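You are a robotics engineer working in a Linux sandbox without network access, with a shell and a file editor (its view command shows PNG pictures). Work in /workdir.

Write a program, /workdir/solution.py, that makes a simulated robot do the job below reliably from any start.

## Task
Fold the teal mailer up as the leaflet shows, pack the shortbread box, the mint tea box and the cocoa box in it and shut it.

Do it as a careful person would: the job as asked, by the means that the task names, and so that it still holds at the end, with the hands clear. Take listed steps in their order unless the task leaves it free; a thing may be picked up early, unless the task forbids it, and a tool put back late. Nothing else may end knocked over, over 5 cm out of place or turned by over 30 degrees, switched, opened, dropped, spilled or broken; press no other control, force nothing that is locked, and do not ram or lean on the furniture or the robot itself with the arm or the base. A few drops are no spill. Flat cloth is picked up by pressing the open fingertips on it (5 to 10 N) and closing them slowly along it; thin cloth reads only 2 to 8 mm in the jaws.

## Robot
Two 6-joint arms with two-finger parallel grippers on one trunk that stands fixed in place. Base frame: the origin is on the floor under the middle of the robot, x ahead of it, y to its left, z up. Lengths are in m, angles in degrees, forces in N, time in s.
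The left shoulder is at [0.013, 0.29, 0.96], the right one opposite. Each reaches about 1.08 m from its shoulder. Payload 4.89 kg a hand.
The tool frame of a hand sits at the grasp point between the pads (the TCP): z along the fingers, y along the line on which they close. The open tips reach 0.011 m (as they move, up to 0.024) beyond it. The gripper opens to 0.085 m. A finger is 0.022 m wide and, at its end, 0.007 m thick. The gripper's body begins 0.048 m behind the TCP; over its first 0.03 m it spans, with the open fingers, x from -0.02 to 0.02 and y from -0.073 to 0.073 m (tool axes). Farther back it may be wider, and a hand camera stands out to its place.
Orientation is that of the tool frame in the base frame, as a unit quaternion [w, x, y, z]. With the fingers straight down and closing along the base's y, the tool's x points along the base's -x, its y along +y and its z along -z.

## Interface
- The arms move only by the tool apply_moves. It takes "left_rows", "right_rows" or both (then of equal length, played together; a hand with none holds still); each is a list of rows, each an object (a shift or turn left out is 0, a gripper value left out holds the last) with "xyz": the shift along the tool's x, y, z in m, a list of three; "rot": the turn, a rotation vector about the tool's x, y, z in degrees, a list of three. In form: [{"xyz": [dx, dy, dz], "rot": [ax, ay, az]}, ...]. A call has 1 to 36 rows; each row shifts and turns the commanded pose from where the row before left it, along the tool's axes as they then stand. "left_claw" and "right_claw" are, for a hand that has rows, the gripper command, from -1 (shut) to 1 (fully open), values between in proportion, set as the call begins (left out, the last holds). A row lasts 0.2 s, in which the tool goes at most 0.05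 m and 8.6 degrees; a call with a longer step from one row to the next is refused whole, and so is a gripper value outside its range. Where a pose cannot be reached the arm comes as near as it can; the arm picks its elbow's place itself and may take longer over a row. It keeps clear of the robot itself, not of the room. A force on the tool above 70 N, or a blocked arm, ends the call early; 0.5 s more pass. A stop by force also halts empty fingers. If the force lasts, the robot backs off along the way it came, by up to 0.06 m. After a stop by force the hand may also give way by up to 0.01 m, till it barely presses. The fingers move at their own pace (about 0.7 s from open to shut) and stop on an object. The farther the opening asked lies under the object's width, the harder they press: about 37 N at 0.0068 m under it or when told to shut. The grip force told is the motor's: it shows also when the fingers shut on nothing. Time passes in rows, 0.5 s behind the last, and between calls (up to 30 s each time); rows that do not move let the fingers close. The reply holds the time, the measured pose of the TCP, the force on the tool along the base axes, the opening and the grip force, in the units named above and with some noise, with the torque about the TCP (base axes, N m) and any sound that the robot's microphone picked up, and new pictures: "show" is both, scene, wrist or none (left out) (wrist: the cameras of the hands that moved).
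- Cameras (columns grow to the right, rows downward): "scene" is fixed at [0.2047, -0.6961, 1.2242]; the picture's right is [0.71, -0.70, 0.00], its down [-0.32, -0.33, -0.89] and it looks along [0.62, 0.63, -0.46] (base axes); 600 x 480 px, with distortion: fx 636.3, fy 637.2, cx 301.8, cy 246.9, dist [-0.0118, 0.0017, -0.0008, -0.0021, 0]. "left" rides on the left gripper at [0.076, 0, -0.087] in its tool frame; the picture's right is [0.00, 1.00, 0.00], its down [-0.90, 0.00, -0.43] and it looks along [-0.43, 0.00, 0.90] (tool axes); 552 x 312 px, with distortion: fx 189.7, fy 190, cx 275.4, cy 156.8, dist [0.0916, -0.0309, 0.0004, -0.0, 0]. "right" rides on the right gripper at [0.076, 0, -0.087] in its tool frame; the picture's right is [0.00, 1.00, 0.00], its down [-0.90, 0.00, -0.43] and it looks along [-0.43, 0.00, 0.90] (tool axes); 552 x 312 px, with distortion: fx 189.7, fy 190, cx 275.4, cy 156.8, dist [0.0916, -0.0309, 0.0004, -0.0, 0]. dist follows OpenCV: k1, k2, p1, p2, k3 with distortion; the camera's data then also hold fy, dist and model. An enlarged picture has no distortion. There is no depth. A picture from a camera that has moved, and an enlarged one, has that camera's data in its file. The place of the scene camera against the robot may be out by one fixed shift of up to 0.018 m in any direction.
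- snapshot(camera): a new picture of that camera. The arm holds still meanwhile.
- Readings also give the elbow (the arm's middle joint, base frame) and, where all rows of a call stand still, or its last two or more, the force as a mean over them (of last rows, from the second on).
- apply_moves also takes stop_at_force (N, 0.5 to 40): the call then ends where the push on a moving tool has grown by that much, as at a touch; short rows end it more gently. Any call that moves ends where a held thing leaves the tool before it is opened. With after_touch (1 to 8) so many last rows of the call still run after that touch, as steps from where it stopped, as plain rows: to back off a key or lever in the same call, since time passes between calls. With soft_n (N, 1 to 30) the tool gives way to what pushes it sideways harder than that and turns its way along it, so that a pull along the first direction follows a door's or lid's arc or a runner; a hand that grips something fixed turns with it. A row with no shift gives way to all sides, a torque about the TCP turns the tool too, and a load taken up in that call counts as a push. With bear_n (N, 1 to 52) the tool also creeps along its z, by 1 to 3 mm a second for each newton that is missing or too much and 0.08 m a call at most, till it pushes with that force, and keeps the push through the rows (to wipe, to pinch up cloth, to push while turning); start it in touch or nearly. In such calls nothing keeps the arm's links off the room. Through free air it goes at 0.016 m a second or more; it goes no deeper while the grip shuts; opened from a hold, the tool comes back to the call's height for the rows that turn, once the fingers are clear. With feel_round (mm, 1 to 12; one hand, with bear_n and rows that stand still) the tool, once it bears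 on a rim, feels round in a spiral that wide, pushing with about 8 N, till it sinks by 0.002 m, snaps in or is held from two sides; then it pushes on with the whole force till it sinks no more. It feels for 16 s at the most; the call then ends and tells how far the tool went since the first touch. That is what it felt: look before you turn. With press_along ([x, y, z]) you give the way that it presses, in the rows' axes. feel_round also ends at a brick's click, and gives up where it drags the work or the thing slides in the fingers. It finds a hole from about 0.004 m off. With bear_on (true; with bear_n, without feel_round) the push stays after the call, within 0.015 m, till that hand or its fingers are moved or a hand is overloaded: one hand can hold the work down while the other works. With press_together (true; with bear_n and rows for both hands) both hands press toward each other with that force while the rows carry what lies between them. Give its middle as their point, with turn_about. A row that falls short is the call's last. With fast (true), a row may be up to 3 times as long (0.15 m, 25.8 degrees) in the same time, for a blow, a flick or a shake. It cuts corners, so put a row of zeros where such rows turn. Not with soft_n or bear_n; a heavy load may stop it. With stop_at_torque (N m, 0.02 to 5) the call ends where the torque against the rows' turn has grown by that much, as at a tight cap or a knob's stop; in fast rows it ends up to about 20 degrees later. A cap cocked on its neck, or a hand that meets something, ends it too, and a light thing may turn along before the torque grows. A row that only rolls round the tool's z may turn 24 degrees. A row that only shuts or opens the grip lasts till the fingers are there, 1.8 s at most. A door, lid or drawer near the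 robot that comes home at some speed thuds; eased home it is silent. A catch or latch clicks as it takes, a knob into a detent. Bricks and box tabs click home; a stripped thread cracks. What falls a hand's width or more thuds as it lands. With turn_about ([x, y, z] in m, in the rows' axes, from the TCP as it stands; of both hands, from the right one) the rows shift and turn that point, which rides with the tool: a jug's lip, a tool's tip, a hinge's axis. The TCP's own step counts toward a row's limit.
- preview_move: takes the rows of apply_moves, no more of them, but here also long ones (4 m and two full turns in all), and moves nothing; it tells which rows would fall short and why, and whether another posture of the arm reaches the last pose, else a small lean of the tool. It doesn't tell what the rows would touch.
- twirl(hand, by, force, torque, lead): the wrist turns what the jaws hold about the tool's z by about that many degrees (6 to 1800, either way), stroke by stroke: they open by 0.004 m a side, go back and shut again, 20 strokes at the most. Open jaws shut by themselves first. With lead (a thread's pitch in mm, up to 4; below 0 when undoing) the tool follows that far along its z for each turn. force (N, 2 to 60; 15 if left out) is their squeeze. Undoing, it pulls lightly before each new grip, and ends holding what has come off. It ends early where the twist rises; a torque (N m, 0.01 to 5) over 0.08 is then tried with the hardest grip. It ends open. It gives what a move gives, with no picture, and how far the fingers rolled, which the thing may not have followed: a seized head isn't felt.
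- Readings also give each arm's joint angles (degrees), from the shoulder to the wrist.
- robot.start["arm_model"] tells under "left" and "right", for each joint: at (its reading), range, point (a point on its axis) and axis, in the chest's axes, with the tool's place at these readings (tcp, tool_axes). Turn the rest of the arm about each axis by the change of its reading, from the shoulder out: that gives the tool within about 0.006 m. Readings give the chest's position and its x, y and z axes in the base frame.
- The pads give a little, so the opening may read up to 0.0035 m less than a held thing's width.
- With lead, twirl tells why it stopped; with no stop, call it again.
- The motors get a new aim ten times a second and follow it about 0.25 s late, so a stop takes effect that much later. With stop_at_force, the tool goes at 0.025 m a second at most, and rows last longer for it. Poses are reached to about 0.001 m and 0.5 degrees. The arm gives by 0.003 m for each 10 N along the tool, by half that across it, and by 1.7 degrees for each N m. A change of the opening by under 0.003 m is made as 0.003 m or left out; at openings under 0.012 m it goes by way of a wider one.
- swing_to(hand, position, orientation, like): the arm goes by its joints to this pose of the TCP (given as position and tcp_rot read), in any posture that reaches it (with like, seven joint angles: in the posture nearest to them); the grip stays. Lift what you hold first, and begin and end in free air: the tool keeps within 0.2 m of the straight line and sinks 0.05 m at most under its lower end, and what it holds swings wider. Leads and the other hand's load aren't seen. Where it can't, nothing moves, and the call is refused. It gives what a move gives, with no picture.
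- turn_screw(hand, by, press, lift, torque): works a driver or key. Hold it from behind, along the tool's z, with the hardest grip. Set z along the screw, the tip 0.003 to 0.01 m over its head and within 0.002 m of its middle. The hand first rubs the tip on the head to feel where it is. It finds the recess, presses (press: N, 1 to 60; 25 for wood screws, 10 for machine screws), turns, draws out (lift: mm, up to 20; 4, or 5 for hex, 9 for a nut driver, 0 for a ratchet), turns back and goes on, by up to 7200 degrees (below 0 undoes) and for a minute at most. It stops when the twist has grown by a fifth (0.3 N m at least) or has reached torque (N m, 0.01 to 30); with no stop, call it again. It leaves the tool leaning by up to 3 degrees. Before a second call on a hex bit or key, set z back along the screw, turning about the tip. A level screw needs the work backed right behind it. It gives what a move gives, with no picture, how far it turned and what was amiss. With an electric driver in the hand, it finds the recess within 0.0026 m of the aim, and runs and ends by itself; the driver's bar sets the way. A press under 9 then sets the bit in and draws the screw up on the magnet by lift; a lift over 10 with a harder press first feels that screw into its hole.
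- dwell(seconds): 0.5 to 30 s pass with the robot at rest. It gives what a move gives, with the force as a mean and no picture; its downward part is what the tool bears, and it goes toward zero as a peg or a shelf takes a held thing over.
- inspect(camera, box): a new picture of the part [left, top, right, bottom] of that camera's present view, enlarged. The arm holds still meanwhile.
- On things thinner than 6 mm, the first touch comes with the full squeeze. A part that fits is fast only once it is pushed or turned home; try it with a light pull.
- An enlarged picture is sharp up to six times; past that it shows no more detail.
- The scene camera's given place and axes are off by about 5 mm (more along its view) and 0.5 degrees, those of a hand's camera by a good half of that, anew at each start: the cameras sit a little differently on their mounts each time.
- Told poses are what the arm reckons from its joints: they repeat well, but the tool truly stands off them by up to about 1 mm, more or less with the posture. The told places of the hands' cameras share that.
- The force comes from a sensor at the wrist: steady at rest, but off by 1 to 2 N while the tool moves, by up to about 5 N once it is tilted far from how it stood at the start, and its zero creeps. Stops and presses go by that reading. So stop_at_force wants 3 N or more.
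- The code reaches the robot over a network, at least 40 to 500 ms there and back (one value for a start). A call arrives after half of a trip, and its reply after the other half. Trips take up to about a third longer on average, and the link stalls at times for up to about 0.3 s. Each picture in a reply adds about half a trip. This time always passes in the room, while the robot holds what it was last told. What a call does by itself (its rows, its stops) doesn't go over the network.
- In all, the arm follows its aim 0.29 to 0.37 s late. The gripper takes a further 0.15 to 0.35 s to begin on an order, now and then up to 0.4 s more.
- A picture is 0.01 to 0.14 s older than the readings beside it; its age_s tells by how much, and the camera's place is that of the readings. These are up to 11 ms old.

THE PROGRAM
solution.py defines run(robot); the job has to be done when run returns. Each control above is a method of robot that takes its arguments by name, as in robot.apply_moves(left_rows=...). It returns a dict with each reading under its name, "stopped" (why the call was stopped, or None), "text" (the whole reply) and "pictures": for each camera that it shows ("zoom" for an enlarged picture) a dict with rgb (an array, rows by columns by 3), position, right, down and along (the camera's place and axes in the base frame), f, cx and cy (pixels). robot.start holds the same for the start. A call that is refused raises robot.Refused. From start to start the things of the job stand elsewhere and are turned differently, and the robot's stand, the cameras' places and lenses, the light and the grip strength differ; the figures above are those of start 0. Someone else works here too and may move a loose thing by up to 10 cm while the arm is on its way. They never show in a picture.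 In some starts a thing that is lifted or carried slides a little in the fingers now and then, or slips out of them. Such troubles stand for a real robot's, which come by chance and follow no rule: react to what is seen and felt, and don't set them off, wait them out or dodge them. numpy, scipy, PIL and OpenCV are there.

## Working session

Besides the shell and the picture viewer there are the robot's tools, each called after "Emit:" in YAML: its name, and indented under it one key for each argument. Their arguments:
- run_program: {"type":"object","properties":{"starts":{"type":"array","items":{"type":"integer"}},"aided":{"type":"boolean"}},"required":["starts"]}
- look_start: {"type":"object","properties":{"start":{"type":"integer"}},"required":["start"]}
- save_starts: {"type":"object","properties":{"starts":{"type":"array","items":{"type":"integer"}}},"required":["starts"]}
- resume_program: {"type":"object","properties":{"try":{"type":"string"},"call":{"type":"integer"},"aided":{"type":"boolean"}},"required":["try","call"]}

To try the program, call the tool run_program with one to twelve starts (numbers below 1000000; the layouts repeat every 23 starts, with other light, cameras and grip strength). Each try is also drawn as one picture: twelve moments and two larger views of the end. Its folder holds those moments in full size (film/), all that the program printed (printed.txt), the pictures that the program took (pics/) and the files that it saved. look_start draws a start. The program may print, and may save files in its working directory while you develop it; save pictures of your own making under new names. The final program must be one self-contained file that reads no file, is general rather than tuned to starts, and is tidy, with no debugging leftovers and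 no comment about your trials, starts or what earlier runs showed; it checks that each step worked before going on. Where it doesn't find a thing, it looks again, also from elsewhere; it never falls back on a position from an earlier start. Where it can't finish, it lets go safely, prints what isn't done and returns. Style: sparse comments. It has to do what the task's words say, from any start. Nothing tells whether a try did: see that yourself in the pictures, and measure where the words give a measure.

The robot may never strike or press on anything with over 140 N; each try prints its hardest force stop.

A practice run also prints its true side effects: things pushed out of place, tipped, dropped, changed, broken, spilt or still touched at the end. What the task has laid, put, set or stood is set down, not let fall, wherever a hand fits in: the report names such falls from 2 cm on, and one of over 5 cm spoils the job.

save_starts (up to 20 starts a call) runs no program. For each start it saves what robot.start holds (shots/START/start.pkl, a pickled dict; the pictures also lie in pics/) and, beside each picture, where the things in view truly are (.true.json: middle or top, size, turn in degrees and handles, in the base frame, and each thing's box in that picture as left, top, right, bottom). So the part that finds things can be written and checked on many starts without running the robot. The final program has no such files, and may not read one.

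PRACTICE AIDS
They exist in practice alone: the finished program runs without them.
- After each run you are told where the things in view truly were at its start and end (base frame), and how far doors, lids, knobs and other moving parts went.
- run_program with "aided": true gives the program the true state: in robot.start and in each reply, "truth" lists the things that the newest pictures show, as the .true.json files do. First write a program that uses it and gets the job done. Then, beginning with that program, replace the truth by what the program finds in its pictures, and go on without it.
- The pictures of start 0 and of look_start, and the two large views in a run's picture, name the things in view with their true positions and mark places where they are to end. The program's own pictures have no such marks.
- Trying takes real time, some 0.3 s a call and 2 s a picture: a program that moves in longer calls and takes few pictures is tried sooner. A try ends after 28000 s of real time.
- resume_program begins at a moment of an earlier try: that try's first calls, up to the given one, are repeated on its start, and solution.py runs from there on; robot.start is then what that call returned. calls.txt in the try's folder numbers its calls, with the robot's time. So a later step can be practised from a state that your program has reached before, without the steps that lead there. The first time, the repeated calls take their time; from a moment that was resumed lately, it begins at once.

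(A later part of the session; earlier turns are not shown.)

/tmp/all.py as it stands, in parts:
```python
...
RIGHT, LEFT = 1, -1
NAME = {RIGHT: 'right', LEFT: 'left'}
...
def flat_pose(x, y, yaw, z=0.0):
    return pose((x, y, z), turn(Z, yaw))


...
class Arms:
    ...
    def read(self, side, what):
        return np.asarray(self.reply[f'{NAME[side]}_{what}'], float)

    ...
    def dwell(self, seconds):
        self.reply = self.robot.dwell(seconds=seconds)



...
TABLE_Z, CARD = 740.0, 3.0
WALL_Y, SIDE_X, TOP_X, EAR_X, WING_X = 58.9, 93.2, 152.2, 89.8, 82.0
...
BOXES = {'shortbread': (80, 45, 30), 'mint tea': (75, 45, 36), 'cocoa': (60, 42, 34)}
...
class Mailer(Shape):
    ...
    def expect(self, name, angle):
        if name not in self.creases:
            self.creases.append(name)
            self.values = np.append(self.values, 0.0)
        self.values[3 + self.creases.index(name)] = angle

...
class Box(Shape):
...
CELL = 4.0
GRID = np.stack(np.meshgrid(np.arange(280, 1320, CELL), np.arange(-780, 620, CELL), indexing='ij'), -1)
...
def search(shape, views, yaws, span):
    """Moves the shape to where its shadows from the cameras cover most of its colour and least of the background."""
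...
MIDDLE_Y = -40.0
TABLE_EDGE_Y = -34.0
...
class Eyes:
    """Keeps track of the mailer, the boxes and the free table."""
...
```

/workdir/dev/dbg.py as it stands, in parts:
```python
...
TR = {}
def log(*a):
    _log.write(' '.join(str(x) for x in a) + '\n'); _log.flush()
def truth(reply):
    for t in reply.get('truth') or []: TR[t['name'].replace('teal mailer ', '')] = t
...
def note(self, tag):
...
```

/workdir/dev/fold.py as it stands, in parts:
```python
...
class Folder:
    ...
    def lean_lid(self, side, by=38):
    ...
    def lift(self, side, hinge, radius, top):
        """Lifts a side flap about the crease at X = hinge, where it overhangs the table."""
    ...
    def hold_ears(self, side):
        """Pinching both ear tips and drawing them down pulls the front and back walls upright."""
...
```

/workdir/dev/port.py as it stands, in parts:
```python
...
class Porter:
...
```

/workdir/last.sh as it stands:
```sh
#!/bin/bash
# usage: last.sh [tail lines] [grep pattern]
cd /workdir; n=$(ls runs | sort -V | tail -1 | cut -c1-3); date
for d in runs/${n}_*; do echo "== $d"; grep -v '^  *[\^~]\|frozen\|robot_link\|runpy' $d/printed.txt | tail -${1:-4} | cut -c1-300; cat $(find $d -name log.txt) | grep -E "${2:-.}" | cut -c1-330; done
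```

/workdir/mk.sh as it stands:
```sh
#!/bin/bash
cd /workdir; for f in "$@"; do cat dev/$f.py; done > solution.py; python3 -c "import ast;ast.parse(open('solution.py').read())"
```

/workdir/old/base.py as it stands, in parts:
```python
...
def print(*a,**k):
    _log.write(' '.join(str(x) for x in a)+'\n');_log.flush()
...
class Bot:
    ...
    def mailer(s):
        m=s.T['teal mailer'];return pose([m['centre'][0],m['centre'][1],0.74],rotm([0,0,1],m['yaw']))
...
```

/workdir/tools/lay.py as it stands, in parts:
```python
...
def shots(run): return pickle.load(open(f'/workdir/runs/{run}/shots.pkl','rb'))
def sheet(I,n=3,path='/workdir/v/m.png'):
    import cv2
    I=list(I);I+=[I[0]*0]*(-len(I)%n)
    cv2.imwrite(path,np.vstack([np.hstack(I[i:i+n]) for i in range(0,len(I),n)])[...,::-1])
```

```bash
cd /workdir; awk '/pinched/{p=1} p' runs/024_start19/log.txt runs/023_start19/log.txt | head -24 | sed -E 's/ +/ /g' | cut -c1-220; cat runs/02[1-4]_start19/log.txt | grep -E 'lift|pinched|ears held' | cut -c1-230 | head -12
```

```text
 297.1 pinched off [-1. -1.] 0.0 tilt 0 | bw=72 fw=76 lbe=82 lfe=85 lwt?42 rbe=86 rfe=86 rwt=40 tf?2 | L [0. 2. 0.] 20 R [ 1. -1. 0.] 3 
 302.2 ears held off [-1. 1.] 0.0 tilt 1 | bw=92 fw=92 lbe=82 lfe=85 lwt?42 rbe=88 rfe=88 rwt=40 tf?2 | L [-0. 1. 0.] 20 R [-1. -5. 22.] 3 
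 312.2 lid back off [-1. 2.] -1.0 tilt 0 | bw=92 fw=92 lbe?82 lfe?85 lwt?42 l=-39 rbe=88 rfe=88 rwt=40 | L [-0. -1. 3.] 0 R [-1. -4. 25.] 3 
 315.7 lid off [-0. 2.] -1.0 tilt 1 | bw=92 fw=92 lbe?82 lfe=85 lwt?42 l=-19 rbe=88 rfe=88 rwt=40 | L [1. 1. 1.] 0 R [-0. -3. 24.] 3 
 325.7 lift over off [-0. 4.] -1.0 tilt 2 | bw=90 fw=92 lbe?82 lfe=89 low=66 lwt=42 l?-19 rbe=89 rfe=88 row=2 rwt=40 | L [-1. 1. -1.] 0 R [ 1. -3. 25.] 3 
 330.2 lift off [-0. 3.] -1.0 tilt 1 | bw=90 fw=92 lbe?82 lfe=88 low?66 lwt=42 l?-19 rbe=89 rfe=88 rwt=40 | L [-0. 0. 2.] 0 R [ 0. -2. 24.] 3 
 333.8 under off [-0. 3.] -1.0 tilt 1 | bw=90 fw=92 lbe?82 lfe=88 low=34 lwt=42 l?-19 rbe=89 rfe=88 rwt=40 | L [-1. 1. 0.] 50 R [-0. -3. 23.] 3 
 338.7 up off [-0. 3.] -1.0 tilt 0 | bw?90 fw?92 lbe=89 lfe=90 liw=3 low=88 lwt=54 l?-19 rbe=88 rfe=88 rwt=40 | L [-3. 1. -0.] 50 R [ 0. -2. 23.] 3 
 342.7 topped off [-0. 3.] -1.0 tilt 0 | bw?90 fw=92 lbe=90 lfe=90 liw=38 low=90 lwt=72 l?-19 rbe=88 rfe=88 rwt=40 | L [-2. 2. 3.] 51 R [-1. -1. 24.] 3 
 354.7 low off [-0. 2.] 0.0 tilt 0 | bw?90 fw=91 lbe=90 lfe=90 liw=68 low=89 lwt=94 l?-19 rbe=88 rfe=88 rwt=40 | L [5. 2. 0.] 26 R [ 0. -3. 26.] 3 
 357.7 squeezed off [-0. 2.] 0.0 tilt 0 | bw?90 fw=91 lbe=90 lfe=90 liw=109 low=90 lwt=71 l?-19 rbe=88 rfe=88 rwt=40 | L [-0. 1. 2.] 9 R [ 0. -2. 26.] 3 
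 361.1 down off [-0. 2.] 0.0 tilt 0 | bw?90 fw=91 lbe=90 lfe=90 liw=109 low=90 lwt=71 l?-19 rbe=88 rfe=88 rwt=40 | L [ 4. -3. 22.] 13 R [-1. -2. 24.] 3 
 365.8 held off [-0. 2.] 0.0 tilt 0 | bw?90 fw=91 lbe=90 lfe=90 liw=100 low=90 lwt=81 l?-19 rbe=89 rfe=88 rwt=40 | L [-2. -3. 20.] 9 R [-0. -2. 24.] 3 
 386.6 lift over off [1. 6.] 0.0 tilt 1 | bw=90 fw=90 lbe=90 lfe=90 liw=100 low=90 lwt=81 l?-19 rbe?89 rfe=88 row=67 rwt=40 | L [-3. 1. 17.] 9 R [ 3. -3. -3.] 0 
 391.2 lift off [1. 5.] 0.0 tilt 0 | bw=90 fw=90 lbe=90 lfe=90 liw=100 low=90 lwt=81 l?-19 rbe?89 rfe=85 row?67 rwt=40 | L [-2. 2. 22.] 9 R [ 1. -2. -1.] 0 
 394.8 under off [1. 5.] 0.0 tilt 0 | bw=90 fw=90 lbe=90 lfe=90 liw=100 low=90 lwt=81 l?-19 rbe?89 rfe=85 row=35 rwt=40 | L [-0. 2. 18.] 9 R [-0. -0. -1.] 50 
 399.7 up off [1. 5.] 0.0 tilt 0 | bw?90 fw?90 lbe=90 lfe=90 liw=99 low=90 lwt=81 l?-19 rbe=90 rfe=90 riw=3 row=89 rwt=51 | L [-1. 2. 20.] 9 R [ 2. -0. -0.] 50 
 403.6 topped off [1. 5.] 0.0 tilt 0 | bw?90 fw=90 lbe=90 lfe=90 liw=99 low=90 lwt=81 l?-19 rbe=90 rfe=90 riw=9 row=90 rwt=97 | L [-1. 2. 21.] 9 R [0. 2. 1.] 50 
 413.8 low off [1. 5.] 0.0 tilt 0 | bw?90 fw=90 lbe=90 lfe=90 liw=99 low=90 lwt=81 l?-19 rbe=90 rfe=90 riw=67 row=89 rwt=94 | L [-2. 1. 20.] 9 R [-1. 1. 0.] 26 
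 417.0 squeezed off [1. 5.] 0.0 tilt 0 | bw?90 fw=90 lbe=90 lfe=90 liw=99 low=90 lwt=81 l?-19 rbe=90 rfe=90 riw=108 row=90 rwt=72 | L [-1. 2. 21.] 9 R [ 2. -1. 4.] 9 
 420.5 down off [1. 5.] 0.0 tilt 0 | bw?90 fw=90 lbe=90 lfe=90 liw=99 low=90 lwt=81 l?-19 rbe=90 rfe=90 riw=106 row=90 rwt=74 | L [-1. 3. 21.] 9 R [-1. -6. 28.] 14 
 425.1 held off [1. 5.] 0.0 tilt 0 | bw?90 fw=90 lbe=90 lfe=90 liw=99 low=90 lwt=81 l?-19 rbe=90 rfe=90 riw=100 row=90 rwt=81 | L [-1. 3. 19.] 9 R [ 4. -3. 22.] 9 
 438.0 seated off [1. 5.] 0.0 tilt 0 | bw?90 fw?90 lbe=90 lfe=90 liw=87 low=90 lwt=94 l?-19 rbe=90 rfe=90 riw=100 row=90 rwt=81 | L [-3. -7. 34.] 0 R [ 3. -2. 21.] 9 
 450.7 seated off [1. 6.] 0.0 tilt 0 | bw?90 fw?90 lbe=90 lfe=90 liw=86 low=90 lwt=94 l?-19 rbe=90 rfe=90 riw=86 row=90 rwt=94 | L [-2. -5. 33.] 0 R [-1. -6. 34.] 0 
 237.2 lift over   off [ 0. -0.] 0.0 tilt 0 | bw=73 fw=75 lbe=83 lfe=84 liw=9 lwt=75 rbe=82 rfe=83 rlw?17 | L [-2.  2.  0.] 0 R [ 2. -6. 34.] 21 
 241.7 lift        off [ 0. -0.] 0.0 tilt 0 | bw=73 fw=75 lbe=83 lfe=84 lwt=41 rbe=82 rfe=83 rlw?17 | L [1. 0. 1.] 0 R [ 2. -5. 34.] 21 
 251.6 pinched     off [-2. -0.] 0.0 tilt 0 | bw=73 fw=75 lbe?83 lfe?84 lwt=41 rbe=86 rfe=86 rlw=17 | L [1. 0. 1.] 0 R [ 2. -1. -0.] 3 
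 256.7 ears held   off [-1.  2.] 0.0 tilt 0 | bw=92 fw=92 lbe?83 lfe?84 lwt=41 rbe=88 rfe=88 rlw=17 | L [1. 0. 1.] 0 R [-1. -4. 21.] 3 
 266.8 lift over   off [-1.  4.] -1.0 tilt 2 | bw?92 fw=92 lbe?83 lfe=89 low=66 lwt=41 rbe=88 rfe=88 rlw=17 row=2 | L [-2.  0. -1.] 0 R [ 0. -3. 26.] 3 
 271.1 lift        off [-1.  4.] -1.0 tilt 0 | bw=91 fw=92 lbe?83 lfe?89 low?66 lwt=41 rbe=88 rfe=88 rlw=17 | L [-0.  1.  1.] 0 R [-0. -3. 25.] 3 
 334.5 lift over   off [1. 0.] 0.0 tilt 0 | bw=76 fw=80 lbe=83 lfe=84 liw?41 low?51 lwt?56 rbe=82 rfe=83 riw=10 rlw=17 rwt=74 | L [-8. -4. 34.] 22 R [ 5. -2. -1.] 0 
 339.9 lift        off [1. 0.] 0.0 tilt 0 | bw=76 fw=80 lbe=83 lfe=84 liw?41 low?51 lwt?56 rbe=82 rfe=83 rlw=17 rwt=40 | L [-7. -3. 34.] 21 R [ 2. -1. -1.] 0 
 359.0 lift over   off [1. 2.] 1.0 tilt 0 | bw=75 fw=79 lbe=83 lfe=84 liw=41 low=51 lwt=56 rbe?82 rfe=84 rlw?17 row=70 rwt=40 | L [-1. -2. 30.] 21 R [ 3. -6. -3.] 0 
 363.3 lift        off [1. 2.] 1.0 tilt 0 | bw=75 fw=79 lbe=83 lfe=84 liw=41 low=51 lwt=56 rbe=82 rfe=83 rlw?17 row?70 rwt?40 | L [-1. -1. 29.] 21 R [ 1. -2. -1.] 0 
 237.2 lift over   off [ 0. -0.] 0.0 tilt 0 | bw=73 fw=75 lbe=83 lfe=84 liw=10 lwt=76 rbe=82 rfe=83 rlw?17 | L [-3.  2. -1.] 0 R [ 2. -6. 34.] 21 
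 241.7 lift        off [ 0. -0.] 0.0 tilt 0 | bw=73 fw=75 lbe=83 lfe=84 lwt=41 rbe=82 rfe=83 rlw?17 | L [1. 0. 1.] 0 R [ 3. -5. 34.] 21 
```

```bash
cd /workdir; grep -n "def lift" -A14 runs/024_start19/solution.py | cut -c1-200; grep -n "def roll_side" -A20 runs/024_start19/solution.py | cut -c1-160; ls runs/031_start{3,5,13}/film | tr '\n' ' '; grep -E '^[0-9]+ 33[0-9]\.' runs/031_start5/calls.txt | tr '\n' ';'
```

```text
226:        def lifter(angle, x=62.0, radius=190.0):
227-            heading, tilt = np.interp(angle, [20, 80], [178, 225]), np.interp(angle, [15, 110], [60, 45])
228-            return hand((x, WALL_Y + radius * cos(angle), 1.5 + radius * sin(angle)), tilt, heading, camera=heading + np.interp(angle, [40, 80], [90, 0]))
229-
230-        self.both([shifted(lifter(4, 130), dz=70), lifter(4, 130)], [holder(-85, 70, 35), holder(-85, 8, 35)], {RIGHT: SHUT, LEFT: OPEN})
231-        self.go(LEFT, [holder(-85, -11, 35)], step=5)
232-        self.note('seesaw')
233-        self.go(RIGHT, [lifter(4)], step=20)
234-        self.go(LEFT, [holder(-85, 14, 35), holder(-45, 22, 45), holder(-18, 22), holder(-18, 1)], step=10)
235-        self.arms.bear(LEFT, 35)
236-        self.note('held')
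237-        self.go(RIGHT, [lifter(a) for a in arc(4, 30)], step=15)
238-        self.note('back 30')
239-        self.go(RIGHT, [lifter(a) for a in arc(30, 92)], step=15)
240-        self.note('back up')
--
289:    def lift(self, side, hinge, radius, top):
290-        """Lifts a side flap about the crease at X = hinge, where it overhangs the table."""
291:        def lifter(angle):
292-            return hand((hinge + radius * cos(angle) + 8 * sin(angle), -48, 1.5 + radius * sin(angle) - 8 * cos(angle)), 40, 110, corner=(-11, 0))
293-
294-        start = shifted(lifter(0), dz=-14)
295-        self.go(side, [shifted(start, dy=-30, dz=110), shifted(start, dy=-30), start], SHUT)
296-        self.go(side, [lifter(a) for a in arc(0, top)], step=5)
297-        self.arms.dwell(2)
298-        self.note('lift over')
299-        self.go(side, [lifter(a) for a in arc(top, 15)] + [shifted(lifter(15), dy=-28), shifted(lifter(15), dx=20, dy=-28, dz=100)], step=20)
300-        self.note('lift')
301-
302-    def crease_top(self, side):
303-        self.hold(-side, hand((-125, 0, CARD), 12, 180, camera=0, width=20, corner=(11, 0)), 20, 35)
304-        self.lift(side, TOP_X, 28, 85)
305-        self.arms.go({-side: [shifted(self.arms.aim[-side], dz=90)]})
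307:    def roll_side(self, side):
308-        """The outer finger stands the wall up, the inner one curls the flap over it, and the jaws press the tabs home."""
309-        def jaws(x, z, tilt, width=50.0):
310-            return hand((x, 0, z), tilt, 180, width=width, corner=(0, -width / 2))
311-
312-        start = jaws(205, 14, 50)
313-        self.go(side, [shifted(start, dx=20, dz=110), start], 50)
314-        self.note('under')
315-        self.go(side, [jaws(165, 22, 50), jaws(130, 38, 50), jaws(95, 48, 50)], step=8)
316-        self.note('up')
317-        self.go(side, [jaws(95, 48, tilt) for tilt in arc(50, 0)], step=5)
318-        self.note('topped')
319-        for width, z in ((46, 33), (35, 28), (35, 11), (24, 11)):
320-            self.go(side, [jaws(95, z, 0, width)], width, step=3)
321-        self.note('low')
322-        self.go(side, [jaws(95, 11, 0, 11)], SHUT, step=3, rest=4)
323-        self.note('squeezed')
324-        self.go(side, [jaws(95, 12, 8, 12), jaws(95, -1, 8, 12)], step=2)
325-        self.note('down')
326-        self.go(side, [jaws(95, 2, 0, 11)], step=2)
327-        self.arms.bear(side, 20)
runs/031_start13/film: 00_0s.png 01_23s.png 02_46s.png 03_89s.png 04_115s.png 05_164s.png 06_212s.png 07_261s.png 08_309s.png 09_407s.png 10_495s.png 11_571s.png  runs/031_start3/film: 00_0s.png 01_27s.png 02_54s.png 03_82s.png 04_103s.png 05_137s.png 06_163s.png 07_203s.png 08_245s.png 09_292s.png 10_364s.png 11_435s.png  runs/031_start5/film: 00_0s.png 01_26s.png 02_57s.png 03_93s.png 04_117s.png 05_153s.png 06_191s.png 07_232s.png 08_275s.png 09_335s.png 10_445s.png 11_505s.png 149 331.3 s apply_moves;150 333.9 s apply_moves;151 334.1 s snapshot;152 334.4 s snapshot;153 334.8 s snapshot;154 337.5 s apply_moves;155 339.5 s apply_moves;
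```

```bash
cd /workdir; cat >> dev/dbg.py <<'E'

STAGES = [[('back', 75), ('lid', 3)], [('front', 77)], [(('ear', RIGHT, d), 82) for d in NAME], [(('ear', LEFT, d), 82) for d in NAME], [(('top', s), 41) for s in NAME] + [(('outer', s), 0) for s in NAME],
    [('front', 90), ('back', 90), ('lid', -19), *[((c, s), 90) for c in ('outer', 'top', 'inner') for s in NAME], *[(('ear', s, d), 90) for s in NAME for d in NAME]], [('flap', 55), (('wing', RIGHT), 95)], [(('wing', LEFT), 95)]]
def resume(robot, stage):
    """Eyes as they would be after so many stages, from the truth and the calibration of the earlier try."""
    if 'left_position' not in robot.start: robot.start = robot.dwell(seconds=0.5)
    a = Arms(robot); e = Eyes(a)
    for c in ('scene',): truth(robot.snapshot(camera=c))
    t = TR['teal mailer']; e.mailer = Mailer(t['centre'][0] * 1e3, t['centre'][1] * 1e3, t['yaw'])
    for c, v in sum(STAGES[:stage], []): e.mailer.expect(c, v)
    e.station = flat_pose(CAL['edge'] - TABLE_EDGE_Y, MIDDLE_Y, -90, TABLE_Z); a.y_range = (-780, 530)
    for s in NAME: e.mounts[s][:] = CAL[NAME[s]]
    for n, z in BOXES.items(): e.boxes[n] = Box(n, z, *CAL[n])
    x, y = GRID[..., 0], GRID[..., 1]; bl = (x > 1030) & (y > -260) & (y < 140) | (y < -680) | (y > 465) | (x > CAL['edge'] + 700); e.room_map = cv2.distanceTransform((~bl).astype(np.uint8), cv2.DIST_L2, 5) * CELL
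    return a, e, Folder(a, e), Porter(a, e)
E
cat > tools/cal.py <<'E'
import sys,re;sys.path[:0]=['/workdir/tools'];import lay,numpy as np
r=sys.argv[1];t=float(sys.argv[2]);S=[s for s in lay.shots(r) if s['t']<=t];C={s['name']:np.round(s['mount'],2).tolist() for s in S}
C['edge']=float(re.search(r'survey.*, ([\d.]+)\]$',open(f'/workdir/runs/{r}/log.txt').read(),re.M).group(1))
for n in('shortbread','mint tea','cocoa'): b=S[-1]['truth'][n+' box'];C[n]=[b['centre'][0]*1e3,b['centre'][1]*1e3,b['yaw']]
open('/workdir/dev/cal.py','w').write(f'CAL = {C}\n');print(C)
print([l.strip() for l in open(f'/workdir/runs/{r}/calls.txt') if abs(float(l.split()[1])-t)<2])
E
python3 tools/cal.py 031_start5 334; cat > dev/t6.py <<'E'
def run(robot):
    a, e, f, p = resume(robot, 5)
    f.note('start'); f.hold_ears(RIGHT); f.lean_lid(LEFT); f.lift(LEFT, SIDE_X, 45, 70)
E
./mk.sh core shape see eyes port fold shut dbg cal t6
```

```text
{'right': [1.73, 0.65, -4.78, -0.04, 0.2, -0.0], 'left': [0.7, 2.37, -2.43, -0.08, -0.13, -0.24], 'edge': 569.45, 'shortbread': [889.0, -579.0, -171.0], 'mint tea': [883.0, 379.0, 144.0], 'cocoa': [803.0, -459.0, -167.0]}
['150 333.9 s apply_moves', '151 334.1 s snapshot', '152 334.4 s snapshot', '153 334.8 s snapshot']
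```

Emit:
resume_program:
  try: "031_start5"
  call: 150
  aided: true

```text
start 5: the program ran to its end; ended at 368 s after 20 calls; force stops 0; side effects: tea mailer is still touched; tea mailer right front ear is still touched; tea mailer right back ear is still touched; tea mailer right side is still touched; picture: runs/032_start5/film.png
truly, at the start (base frame, m): teal mailer middle [0.777, -0.161, 0.741], turned -2.0 degrees; shortbread box middle [0.935, -0.372, 0.755], turned -171.0 degrees; teal mailer inside top [0.777, -0.157, 0.743], turned -2.0 degrees; mint tea box middle [0.88, 0.201, 0.758], turned 144.0 degrees; cocoa box middle [0.797, -0.382, 0.757], turned -166.0 degrees; teal mailer left lid wing middle [0.679, 0.019, 0.741], turned to 0.0 degrees (shut 90.0, open 0.0); teal mailer left front ear middle [0.659, -0.245, 0.741], turned to -0.0 degrees (shut 90.0, open 0.0); teal mailer left back ear middle [0.664, -0.07, 0.741], turned to 0.0 degrees (shut 90.0, open 0.0); teal mailer tuck flap middle [0.785, 0.097, 0.741], turned to -0.0 degrees (shut 90.0, open 0.0); teal mailer lid middle [0.783, 0.014, 0.741], turned to -0.0 degrees (shut 90.0, open 0.0); teal mailer left inner wall middle [0.589, -0.155, 0.741], turned to -0.0 degrees (shut 90.0, open 0.0); teal mailer left wall top middle [0.621, -0.156, 0.741], turned to -0.0 degrees (shut 90.0, open 0.0); teal mailer left outer wall middle [0.654, -0.157, 0.741], turned to -0.0 degrees (shut 90.0, open 0.0)
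truly, at the end (base frame, m): teal mailer middle [0.608, -0.038, 0.743], turned -90.0 degrees; shortbread box middle [0.889, -0.579, 0.755], turned -171.0 degrees; teal mailer inside top [0.612, -0.038, 0.744], turned -90.0 degrees; mint tea box middle [0.883, 0.379, 0.758], turned 144.0 degrees; cocoa box middle [0.803, -0.459, 0.757], turned -167.0 degrees; teal mailer right front ear middle [0.575, -0.129, 0.769], turned to 87.6 degrees (shut 90.0, open 0.0); teal mailer right back ear middle [0.641, -0.13, 0.77], turned to 87.9 degrees (shut 90.0, open 0.0); teal mailer right outer wall middle [0.607, -0.161, 0.741], turned to 0.8 degrees (shut 90.0, open 0.0); teal mailer right wall top middle [0.607, -0.193, 0.744], turned to 40.1 degrees (shut 90.0, open 0.0); teal mailer right inner wall middle [0.607, -0.218, 0.765], turned to 1.3 degrees (shut 90.0, open 0.0); teal mailer front wall middle [0.55, -0.038, 0.772], turned to 91.3 degrees (shut 90.0, open 0.0); teal mailer back wall middle [0.667, -0.039, 0.772], turned to 89.3 degrees (shut 90.0, open 0.0); teal mailer right lid wing middle [0.686, -0.144, 0.856], turned to 0.1 degrees (shut 90.0, open 0.0); teal mailer left front ear middle [0.576, 0.056, 0.772], turned to 81.1 degrees (shut 90.0, open 0.0); teal mailer left inner wall middle [0.609, 0.142, 0.765], turned to 0.9 degrees (shut 90.0, open 0.0); teal mailer lid middle [0.687, -0.04, 0.856], turned to -18.6 degrees (shut 90.0, open 0.0)
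truly, parts that move: teal mailer left lid wing turns from 90 (shut) to 0 (open) degrees: 0 at the start, 0 to 0 on the way, 0 at the end; teal mailer left front ear turns from 90 (shut) to 0 (open) degrees: -0 at the start, -1.1 to 145.9 on the way, 81.1 at the end; teal mailer left back ear turns from 90 (shut) to 0 (open) degrees: 0 at the start, -2.5 to 144.3 on the way, 81.4 at the end; teal mailer tuck flap turns from 90 (shut) to 0 (open) degrees: -0 at the start, -0 to 1.9 on the way, 1.3 at the end; teal mailer lid turns from 90 (shut) to 0 (open) degrees: -0 at the start, -38.7 to 11.6 on the way, -18.6 at the end; teal mailer left inner wall turns from 90 (shut) to 0 (open) degrees: -0 at the start, -0 to 10.7 on the way, 0.9 at the end; teal mailer left wall top turns from 90 (shut) to 0 (open) degrees: -0 at the start, -0 to 75.2 on the way, 39.5 at the end; teal mailer left outer wall turns from 90 (shut) to 0 (open) degrees: -0 at the start, -0 to 11.1 on the way, 11.1 at the end
```

```bash
cd /workdir; ./last.sh; ls runs/032*/pics | tr '\n' ' '
```

```text
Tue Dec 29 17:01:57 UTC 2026
== runs/032_start5
 333.9 start       off [-0.  0.] -0.0 tilt 0 | fw=76 lbe=82 lfe=81 rbe=81 rfe=82 | L [0. 0. 1.] 85 R [ 0.  1. -1.] 85 
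 339.3 pinched     off [-3.  0.] -0.0 tilt 0 | bw=73 fw=76 lbe=82 lfe=81 rbe=86 rfe=86 rwt=40 | L [-0.  0.  1.] 85 R [-0.  0.  0.] 3 
 343.7 ears held   off [-3.  2.] -0.0 tilt 1 | bw=92 fw=92 lbe=81 lfe=81 rbe=88 rfe=88 rwt=40 | L [0. 0. 1.] 85 R [-2. -4. 21.] 3 
 353.1 lid back    off [-2.  3.] -0.0 tilt 0 | bw=92 fw=92 lbe?81 lfe?81 l=-39 rbe=88 rfe=88 rwt=40 | L [ 1. -1.  4.] 0 R [-3. -0. 27.] 3 
 355.2 lid         off [-2.  3.] -0.0 tilt 0 | bw=92 fw=92 lbe?81 lfe=81 l=-19 rbe=88 rfe=88 rwt=40 | L [1. 0. 3.] 0 R [-1. -0. 26.] 3 
 364.0 lift over   off [-2.  6.] -2.0 tilt 10 | bw=91 fw=91 lbe?81 lfe=82 low=11 lwt=40 l?-19 rbe=89 rfe=89 row=10 rwt=40 | L [-5. -3. -4.] 0 R [ 5. -2. 26.] 8 
 367.9 lift        off [-3.  5.] -1.0 tilt 1 | bw=89 fw=91 lbe?81 lfe=81 low?11 lwt?40 l=-19 rbe=88 rfe=88 rwt=40 | L [1. 0. 1.] 0 R [-3. -0. 26.] 4 
186_scene.json 186_scene.png 187_scene.json 187_scene.png 190_scene.json 190_scene.png 193_scene.json 193_scene.png 197_scene.json 197_scene.png 199_scene.json 199_scene.png 203_scene.json 203_scene.png 205_scene.json 205_scene.png 
```

```bash
cd /workdir; cat > tools/pics.py <<'E'
import sys,glob,cv2;sys.path[:0]=['/workdir/tools'];import lay
r=sys.argv[1];F=sorted(glob.glob(f'/workdir/runs/{r}*/pics/*_{sys.argv[2]}.png'));F=[F[i] for i in eval(sys.argv[3])]
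c=eval(sys.argv[4]) if len(sys.argv)>4 else None
I=[cv2.imread(f)[...,::-1] for f in F]
if c: I=[cv2.resize(i[c[1]:c[3],c[0]:c[2]],None,fx=c[4],fy=c[4],interpolation=cv2.INTER_CUBIC) for i in I]
lay.sheet(I,int(sys.argv[5]) if len(sys.argv)>5 else 3)
E
python3 tools/pics.py 032 scene 3,6 0,100,400,420,1.4 2
```

```text
(no output)
```

View /workdir/v/m.png

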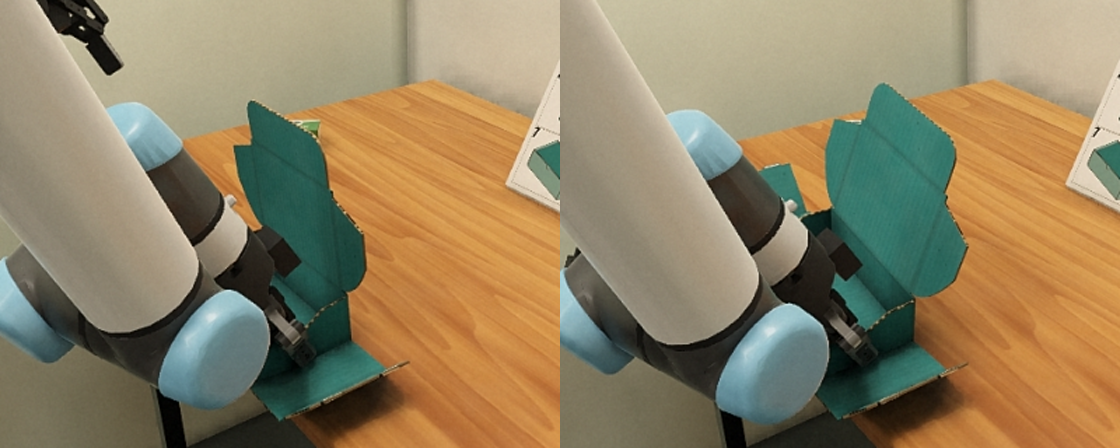

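```bash
cd /workdir; for s in 13 9 5; do echo $s; grep -E 'slid|cage|felt|locate' runs/031_start$s/log.txt | awk '$1<185' | sed -E 's/ +/ /g; s/: the force.*//; s/ err.*//' | cut -c1-100 | paste -sd' ' | sed 's/ [0-9.]* cage/\ncage/g' | sed -E 's/ [0-9.]+ (felt|slid|locate)/ \1/g; s/\[[-0-9., ]*\] \[[-0-9., ]*\]//g'| head -7; done
```

```text
13

cage 50.25 74  felt {1: 1.0, -1: -0.2}   slid  stopped in row 23 (left hand)  locate [711.2, -67.7, 61.4] 
cage 33.25 57  felt {1: 0.5, -1: -3.0}   slid  stopped in row 6 (left hand)  locate [716.4, -64.8, 58.9] 
cage 31.25 55  felt {1: 0.7, -1: -2.4}   slid  stopped in row 4 (left hand)  locate [720.4, -67.1, 57.5] 
cage 31.25 55  felt {1: 0.4, -1: -2.3}   slid  None  locate [654.5, -75.2, -24.8] 
cage 27.5 27  felt {1: 0.5, -1: -1.7}   slid  None  locate [610.9, -41.5, -88.8] 
cage 2.75 2  felt {1: 0.6, -1: -2.2}   slid  None  locate [607.4, -40.4, -90.2]  locate [607.4, -40.5, -90.2]
9

cage 49.25 73  felt {1: -2.0, -1: -0.7}   slid  stopped in row 22 (right hand)  locate [723.6, -18.1, 121.2] 
cage 31.25 55  felt {1: -2.7, -1: -0.5}   slid  stopped in row 4 (right hand)  locate [717.7, -12.9, 122.6] 
cage 30.25 55  felt {1: -2.0, -1: -0.5}   slid  stopped in row 3 (right hand)  locate [719.5, -12.2, 123.1] 
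cage 30.25 55  felt {1: 0.0, -1: -0.6}   slid  stopped in row 6 (right hand)  locate [716.6, -7.5, 132.0] 
cage 27.25 52  felt {1: 0.2, -1: -0.7}   slid  stopped in row 6 (right hand)  locate [714.7, -4.6, 138.8] 
cage 25.25 49  felt {1: 0.2, -1: -0.7}   slid  stopped in row 4 (right hand)  locate [708.9, -1.7, 140.9] 
5

cage 45.5 45  felt {1: -0.5, -1: -0.1}   slid  None  locate [607.7, -45.0, -90.6] 
cage 2.75 2  felt {1: -1.9, -1: -0.3}   slid  None  locate [604.5, -41.2, -90.0]  locate [604.5, -41.2, -90.0]  locate [599.5, -40.8, -89.9]
```

```bash
cd /workdir && ls && ls dev tools sur && wc -l dev/*.py && cat mk.sh last.sh
```

```text
dev
last.sh
mk.sh
old
pics
runs
shots
solution.py
start0
sur
tools
v
dev:
cal.py
core.py
dbg.py
eyes.py
fold.py
port.py
see.py
shape.py
shut.py
t1.py
t2.py
t3.py
t4.py
t5.py
t6.py

sur:
all.py
hist.pkl
kin.py
log.txt
run.py
sim.py
view.py

tools:
cal.py
cam.py
ed.py
geo.py
lay.py
pics.py
plan.py
tv1.py
tv2.py
vis.py
    1 dev/cal.py
  210 dev/core.py
   94 dev/dbg.py
   96 dev/eyes.py
  166 dev/fold.py
  243 dev/port.py
  185 dev/see.py
  102 dev/shape.py
   85 dev/shut.py
   11 dev/t1.py
    8 dev/t2.py
   15 dev/t3.py
    5 dev/t4.py
   33 dev/t5.py
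    3 dev/t6.py
 1257 total
#!/bin/bash
cd /workdir; for f in "$@"; do cat dev/$f.py; done > solution.py; python3 -c "import ast;ast.parse(open('solution.py').read())"
#!/bin/bash
# usage: last.sh [tail lines] [grep pattern]
cd /workdir; n=$(ls runs | sort -V | tail -1 | cut -c1-3); date
for d in runs/${n}_*; do echo "== $d"; grep -v '^  *[\^~]\|frozen\|robot_link\|runpy' $d/printed.txt | tail -${1:-4} | cut -c1-300; cat $(find $d -name log.txt) | grep -E "${2:-.}" | cut -c1-330; done
```

```bash
cd /workdir && cat dev/core.py dev/shape.py
```

```text
"""Folds the teal mailer at the table's edge, packs the three boxes and shuts it.

Lengths are in mm, angles in degrees. The mailer's frame has X to the right, Y toward the lid and Z up.
A side is +1 (right) or -1 (left); moves are written for the right side and mirrored.
"""
from itertools import product

import cv2
import numpy as np
from scipy.optimize import least_squares
from scipy.spatial.distance import cdist
from scipy.spatial.transform import Rotation

RIGHT, LEFT = 1, -1
NAME = {RIGHT: 'right', LEFT: 'left'}
X, Y, Z = np.eye(3)
SHUT, OPEN = 0.0, 85.0


class Failed(Exception):
    pass


# ---------------------------------------------------------------- geometry

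def sin(a):
    return np.sin(np.radians(a))


def cos(a):
    return np.cos(np.radians(a))


def wrap(a, period=360):
    return (a + period / 2) % period - period / 2


def turn(axis, angle):
    return Rotation.from_rotvec(np.asarray(axis, float) * np.radians(angle)).as_matrix()


def pose(p, R=np.eye(3)):
    T = np.eye(4)
    T[:3, :3], T[:3, 3] = R, p
    return T


def flat_pose(x, y, yaw, z=0.0):
    return pose((x, y, z), turn(Z, yaw))


def yaw_of(T):
    return np.degrees(np.arctan2(T[1, 0], T[0, 0]))


def apply(T, points):
    return np.asarray(points, float) @ T[:3, :3].T + T[:3, 3]


def shifted(T, dx=0.0, dy=0.0, dz=0.0):
    return pose(T[:3, 3] + (dx, dy, dz), T[:3, :3])


def withdrawn(T, by):
    return T @ pose((0, 0, -by))


def blend(A, B, t):
    spin = Rotation.from_matrix(A[:3, :3].T @ B[:3, :3]).as_rotvec()
    return pose(A[:3, 3] + (B[:3, 3] - A[:3, 3]) * t, A[:3, :3] @ Rotation.from_rotvec(spin * t).as_matrix())


def apart(A, B):
    return np.linalg.norm(A[:3, 3] - B[:3, 3]), np.degrees(Rotation.from_matrix(A[:3, :3].T @ B[:3, :3]).magnitude())


def tip_reach(width):
    return np.interp(width, [0, 22, 45, 66, 85], [24, 23.5, 21.5, 17, 11])


def hand(point, tilt=0.0, heading=90.0, camera=-90.0, width=SHUT, corner=(0, 0)):
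    """Tool pose with the fingertips (or a corner of them, in tool x and y) at point.

    The fingers point down with the camera toward the azimuth `camera`, then tilt to point toward `heading`.
    """
    R = turn((sin(heading), -cos(heading), 0), tilt) @ turn(Z, camera) @ np.diag([1.0, -1, -1])
    return pose(np.asarray(point, float) - R @ (*corner, tip_reach(width)), R)


def mirrored(T, side):
    return np.diag([side, 1.0, 1, 1]) @ T @ np.diag([1.0, side, 1, 1])


# ---------------------------------------------------------------- arms

JOINT_LOW = np.array([-170, -95, 12, -64, 8, -172])
JOINT_HIGH = np.array([170, 110, 160, 270, 170, 172])


def solve_arm(side, T):
    """Joint angles and the points from shoulder to wrist, or None where the pose is out of reach."""
    flip = np.diag([1.0, side, 1])
    R, shoulder = flip @ T[:3, :3] @ flip, np.array([60.0, -420, 960])
    wrist = flip @ T[:3, 3] - 242 * R[:, 2] - shoulder
    q1 = np.degrees(np.arctan2(wrist[1], wrist[0]) - np.arcsin(min(1, 134 / np.hypot(*wrist[:2]))))
    A = turn(Z, q1)
    along, wrist = A.T @ R[:, 2], A.T @ wrist
    q5 = np.degrees(np.arccos(np.clip(along[1], -1, 1)))
    pitch = np.degrees(np.arctan2(-along[0], -along[2]))
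    fore = wrist - 100 * np.array([cos(pitch), 0, -sin(pitch)])
    bend = (fore[0] ** 2 + fore[2] ** 2 - 425 ** 2 - 392 ** 2) / (2 * 425 * 392)
    if abs(bend) > 1:
        return None
    q3 = np.degrees(np.arccos(bend))
    q2 = np.degrees(np.arctan2(fore[0], fore[2]) - np.arctan2(392 * sin(q3), 425 + 392 * cos(q3)))
    across = (A @ turn(Y, pitch) @ turn(-X, q5)).T @ R[:, 0]
    q = np.array([q1, q2, q3, (q2 + q3 - pitch + 76) % 360 - 76, q5, np.degrees(np.arctan2(across[2], -across[0]))])
    if (q < JOINT_LOW).any() or (q > JOINT_HIGH).any():
        return None
    points = np.array([(425 * sin(q2), 7, 425 * cos(q2)), (fore[0], 7, fore[2]), fore, wrist])
    return q, (points @ A.T + shoulder) @ flip


def arm_gap(right, left):
    """Least distance between the middle lines of the two arms, from the elbows to the fingertips."""
    chains = [np.vstack([solve_arm(side, T)[1], T[:3, 3]]) for side, T in ((RIGHT, right), (LEFT, left))]
    return cdist(*(np.linspace(chain[:-1], chain[1:], 10).reshape(-1, 3) for chain in chains)).min()


def between(A, B, step=45.0):
    count = max(1, int(np.ceil(max(np.divide(apart(A, B), (step, 8.2))))))
    return [blend(A, B, (k + 1) / count) for k in range(count)]


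class Arms:
    def __init__(self, robot):
        self.robot = robot
        self.reply = robot.start
        self.aim = {side: self.measured(side) for side in NAME}
        self.y_range = (-np.inf, np.inf)

    def read(self, side, what):
        return np.asarray(self.reply[f'{NAME[side]}_{what}'], float)

    def measured(self, side):
        return pose(self.read(side, 'position') * 1000, Rotation.from_quat(np.roll(self.read(side, 'tcp_rot'), -1)).as_matrix())

    def width(self, side):
        return float(self.read(side, 'grip_width')) * 1000

    def force(self, side):
        return self.read(side, 'ft_force')

    def holds(self, side):
        return self.read(side, 'grasp_force') > 3

    def reaches(self, side, poses):
        low, high = self.y_range
        return all(arm is not None and low < arm[1][:, 1].min() and arm[1][:, 1].max() < high for arm in (solve_arm(side, T) for T in poses))

    def plan(self, paths, step, rest):
        track = {side: [self.aim[side]] for side in paths}
        for i in range(max(map(len, paths.values()))):
            legs = {side: (track[side][-1], path[min(i, len(path) - 1)]) for side, path in paths.items()}
            count = max(1, *(int(np.ceil(max(np.divide(apart(*leg), (step, 8.2))) - 1e-6)) for leg in legs.values()))
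            for side, leg in legs.items():
                track[side] += [blend(*leg, (k + 1) / count) for k in range(count)]
        return {side: poses + poses[-1:] * rest for side, poses in track.items()}

    def move(self, paths, widths=None, step=45.0, rest=0, **options):
        """Plays the paths (lists of poses by side) together; returns True where a call was stopped."""
        track = self.plan(paths, step, rest)
        for side, poses in track.items():
            if not self.reaches(side, poses[1:]):
                raise Failed(f'the {NAME[side]} hand cannot reach {poses[-1][:3, 3].round()}')
        total = len(next(iter(track.values()))) - 1
        for first in range(0, total, 36):
            last, call = min(first + 36, total), dict(options)
            for side, poses in track.items():
                steps = [np.linalg.inv(poses[i]) @ poses[i + 1] for i in range(first, last)]
                call[NAME[side] + '_rows'] = [{'xyz': (D[:3, 3] / 1000).tolist(),
                                               'rot': Rotation.from_matrix(D[:3, :3]).as_rotvec(degrees=True).tolist()} for D in steps]
                if widths and side in widths and first == 0:
                    call[NAME[side] + '_claw'] = float(np.clip(widths[side] / 42.5 - 1, -1, 1))
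            self.reply = self.robot.apply_moves(**call)
            stopped = bool(self.reply['stopped']) or 'out of reach' in self.reply['text']
            for side in track:
                adrift = apart(track[side][last], self.measured(side))[0] > 2 and np.linalg.norm(self.force(side)) < 6
                self.aim[side] = self.measured(side) if stopped or adrift or 'bear_n' in options else track[side][last]
            if stopped:
                return True
        return False

    def go(self, paths, widths=None, **options):
        if self.move(paths, widths, **options) and 'held thing' in (self.reply['stopped'] or ''):
            self.move({side: path[-1:] for side, path in paths.items()}, **options)
        elif self.reply['stopped'] or 'out of reach' in self.reply['text']:
            raise Failed(self.reply['stopped'] or next(line for line in self.reply['text'].splitlines() if 'out of reach' in line))

    def grip(self, side, width):
        self.move({side: [self.aim[side]]}, {side: width}, rest=2)

    def bear(self, side, force):
        """Presses straight down and keeps pressing while the other hand works."""
        down = self.aim[side][:3, :3].T @ -Z
        self.move({side: [self.aim[side]]}, rest=4, bear_n=force, bear_on=True, press_along=down.tolist())

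    def dwell(self, seconds):
        self.reply = self.robot.dwell(seconds=seconds)



# ---------------------------------------------------------------- shapes

TABLE_Z, CARD = 740.0, 3.0
WALL_Y, SIDE_X, TOP_X, EAR_X, WING_X = 58.9, 93.2, 152.2, 89.8, 82.0
LID_Z, LID_LENGTH, RIM_Z = 60.5, 114.3, 62.0
FRONT, BACK = -1, 1
BOXES = {'shortbread': (80, 45, 30), 'mint tea': (75, 45, 36), 'cocoa': (60, 42, 34)}


def rectangle(left, right, near, far):
    return [(left, near), (right, near), (right, far), (left, far)]


def outline(corners, spacing=5.0):
    corners = np.c_[corners, np.zeros(len(corners))]
    return np.vstack([a + np.outer((np.arange(count) + 0.5) / count, b - a) for a, b in zip(corners, np.roll(corners, -1, 0))
                      for count in [int(np.linalg.norm(b - a) / spacing) + 1]])


def blank_panels():
    """Parent, a point on the crease, crease axis and corners of each panel of the flat blank."""
    flap = [(77.5, 232.2), (77.5, 263), (75.8, 271.4), (71, 278.5), (63.9, 283.3), (55.5, 285)]
    ear = [(90, 61.5), (142, 61.5), (145, 65), (145, 100), (120, 113.5), (90, 116)]
    wing = [(82, 226.5), (132, 208), (132, 169), (123, 153), (115, 141), (108, 134), (97, 125.5), (90, 123), (82, 121.5)]
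    panels = {'floor': (None, (0, 0), X, rectangle(-SIDE_X, SIDE_X, -WALL_Y, WALL_Y)),
              'front': ('floor', (0, -WALL_Y), -X, rectangle(-90, 90, -117.3, -WALL_Y)),
              'back': ('floor', (0, WALL_Y), X, rectangle(-90, 90, WALL_Y, 117.9)),
              'lid': ('back', (0, 117.9), X, rectangle(-82.5, 82.5, 117.9, 232.2)),
              'flap': ('lid', (0, 232.2), X, flap + [(-x, y) for x, y in flap[::-1]])}
    for side in NAME:
        for name, parent, crease, corners in (
                (('ear', side, FRONT), 'front', EAR_X, np.multiply(ear, (1, -1))), (('ear', side, BACK), 'back', EAR_X, ear),
                (('wing', side), 'lid', WING_X, wing),
                (('outer', side), 'floor', SIDE_X, rectangle(SIDE_X, TOP_X, -60.3, 60.3)),
                (('top', side), ('outer', side), TOP_X, rectangle(TOP_X, 159.1, -56, 56)),
                (('inner', side), ('top', side), 159.1, [(159.1, -56), (217, -53), (217, 53), (159.1, 56)])):
            panels[name] = (parent, (side * crease, 0), -side * Y, np.multiply(corners, (side, 1)))
    return panels


PANELS = blank_panels()
OUTLINES = {name: outline(panel[3]) for name, panel in PANELS.items()}
BLANK = np.vstack(list(OUTLINES.values()))


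class Shape:
    """Flat faces on the table, of which the first so many show clearly. The values are x, y, yaw and any crease angles."""
    half_thickness, clear = 0.0, None

    @property
    def frame(self):
        return flat_pose(*self.values[:3], TABLE_Z)

    def faces(self, eye):
        """Outline of each face in the base frame, on the side that is turned to the eye."""
        return [apply(T, points) + T[:3, 2] * self.half_thickness * np.sign(T[:3, 2] @ (eye - T[:3, 3])) for T, points in self.placed()]


class Mailer(Shape):
    colour, half_thickness = 'teal', CARD / 2

    def __init__(self, x, y, yaw):
        self.values, self.creases = np.array([x, y, yaw], float), []

    def angle(self, name):
        return self.values[3 + self.creases.index(name)] if name in self.creases else 0.0

    def expect(self, name, angle):
        if name not in self.creases:
            self.creases.append(name)
            self.values = np.append(self.values, 0.0)
        self.values[3 + self.creases.index(name)] = angle

    def placed(self):
        poses = {None: shifted(self.frame, dz=CARD / 2)}
        for name, (parent, crease, axis, _) in PANELS.items():
            poses[name] = poses[parent]
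            if name in self.creases:
                R, point = turn(axis, self.angle(name)), np.array([*crease, 0])
                poses[name] = poses[parent] @ pose(point - R @ point, R)
        return [(poses[name], OUTLINES[name]) for name in PANELS]


class Box(Shape):
    clear = 1

    def __init__(self, name, size, x, y, yaw=0.0):
        self.colour, self.size, self.values = name, np.array(size, float), np.array([x, y, yaw], float)
        self.sides = []
        for axis in range(3):
            R = np.roll(np.eye(3), axis, 0)
            a, b, c = R.T @ self.size / 2
            self.sides += [(pose(R[:, 2] * c * end + Z * size[2] / 2, R), outline(rectangle(-a, a, -b, b), 3)) for end in (1, -1)]

    def placed(self):
        frame = self.frame
        return [(frame @ T, points) for T, points in self.sides]

    def footprint(self):
        return apply(*self.placed()[0])[:, :2]
```

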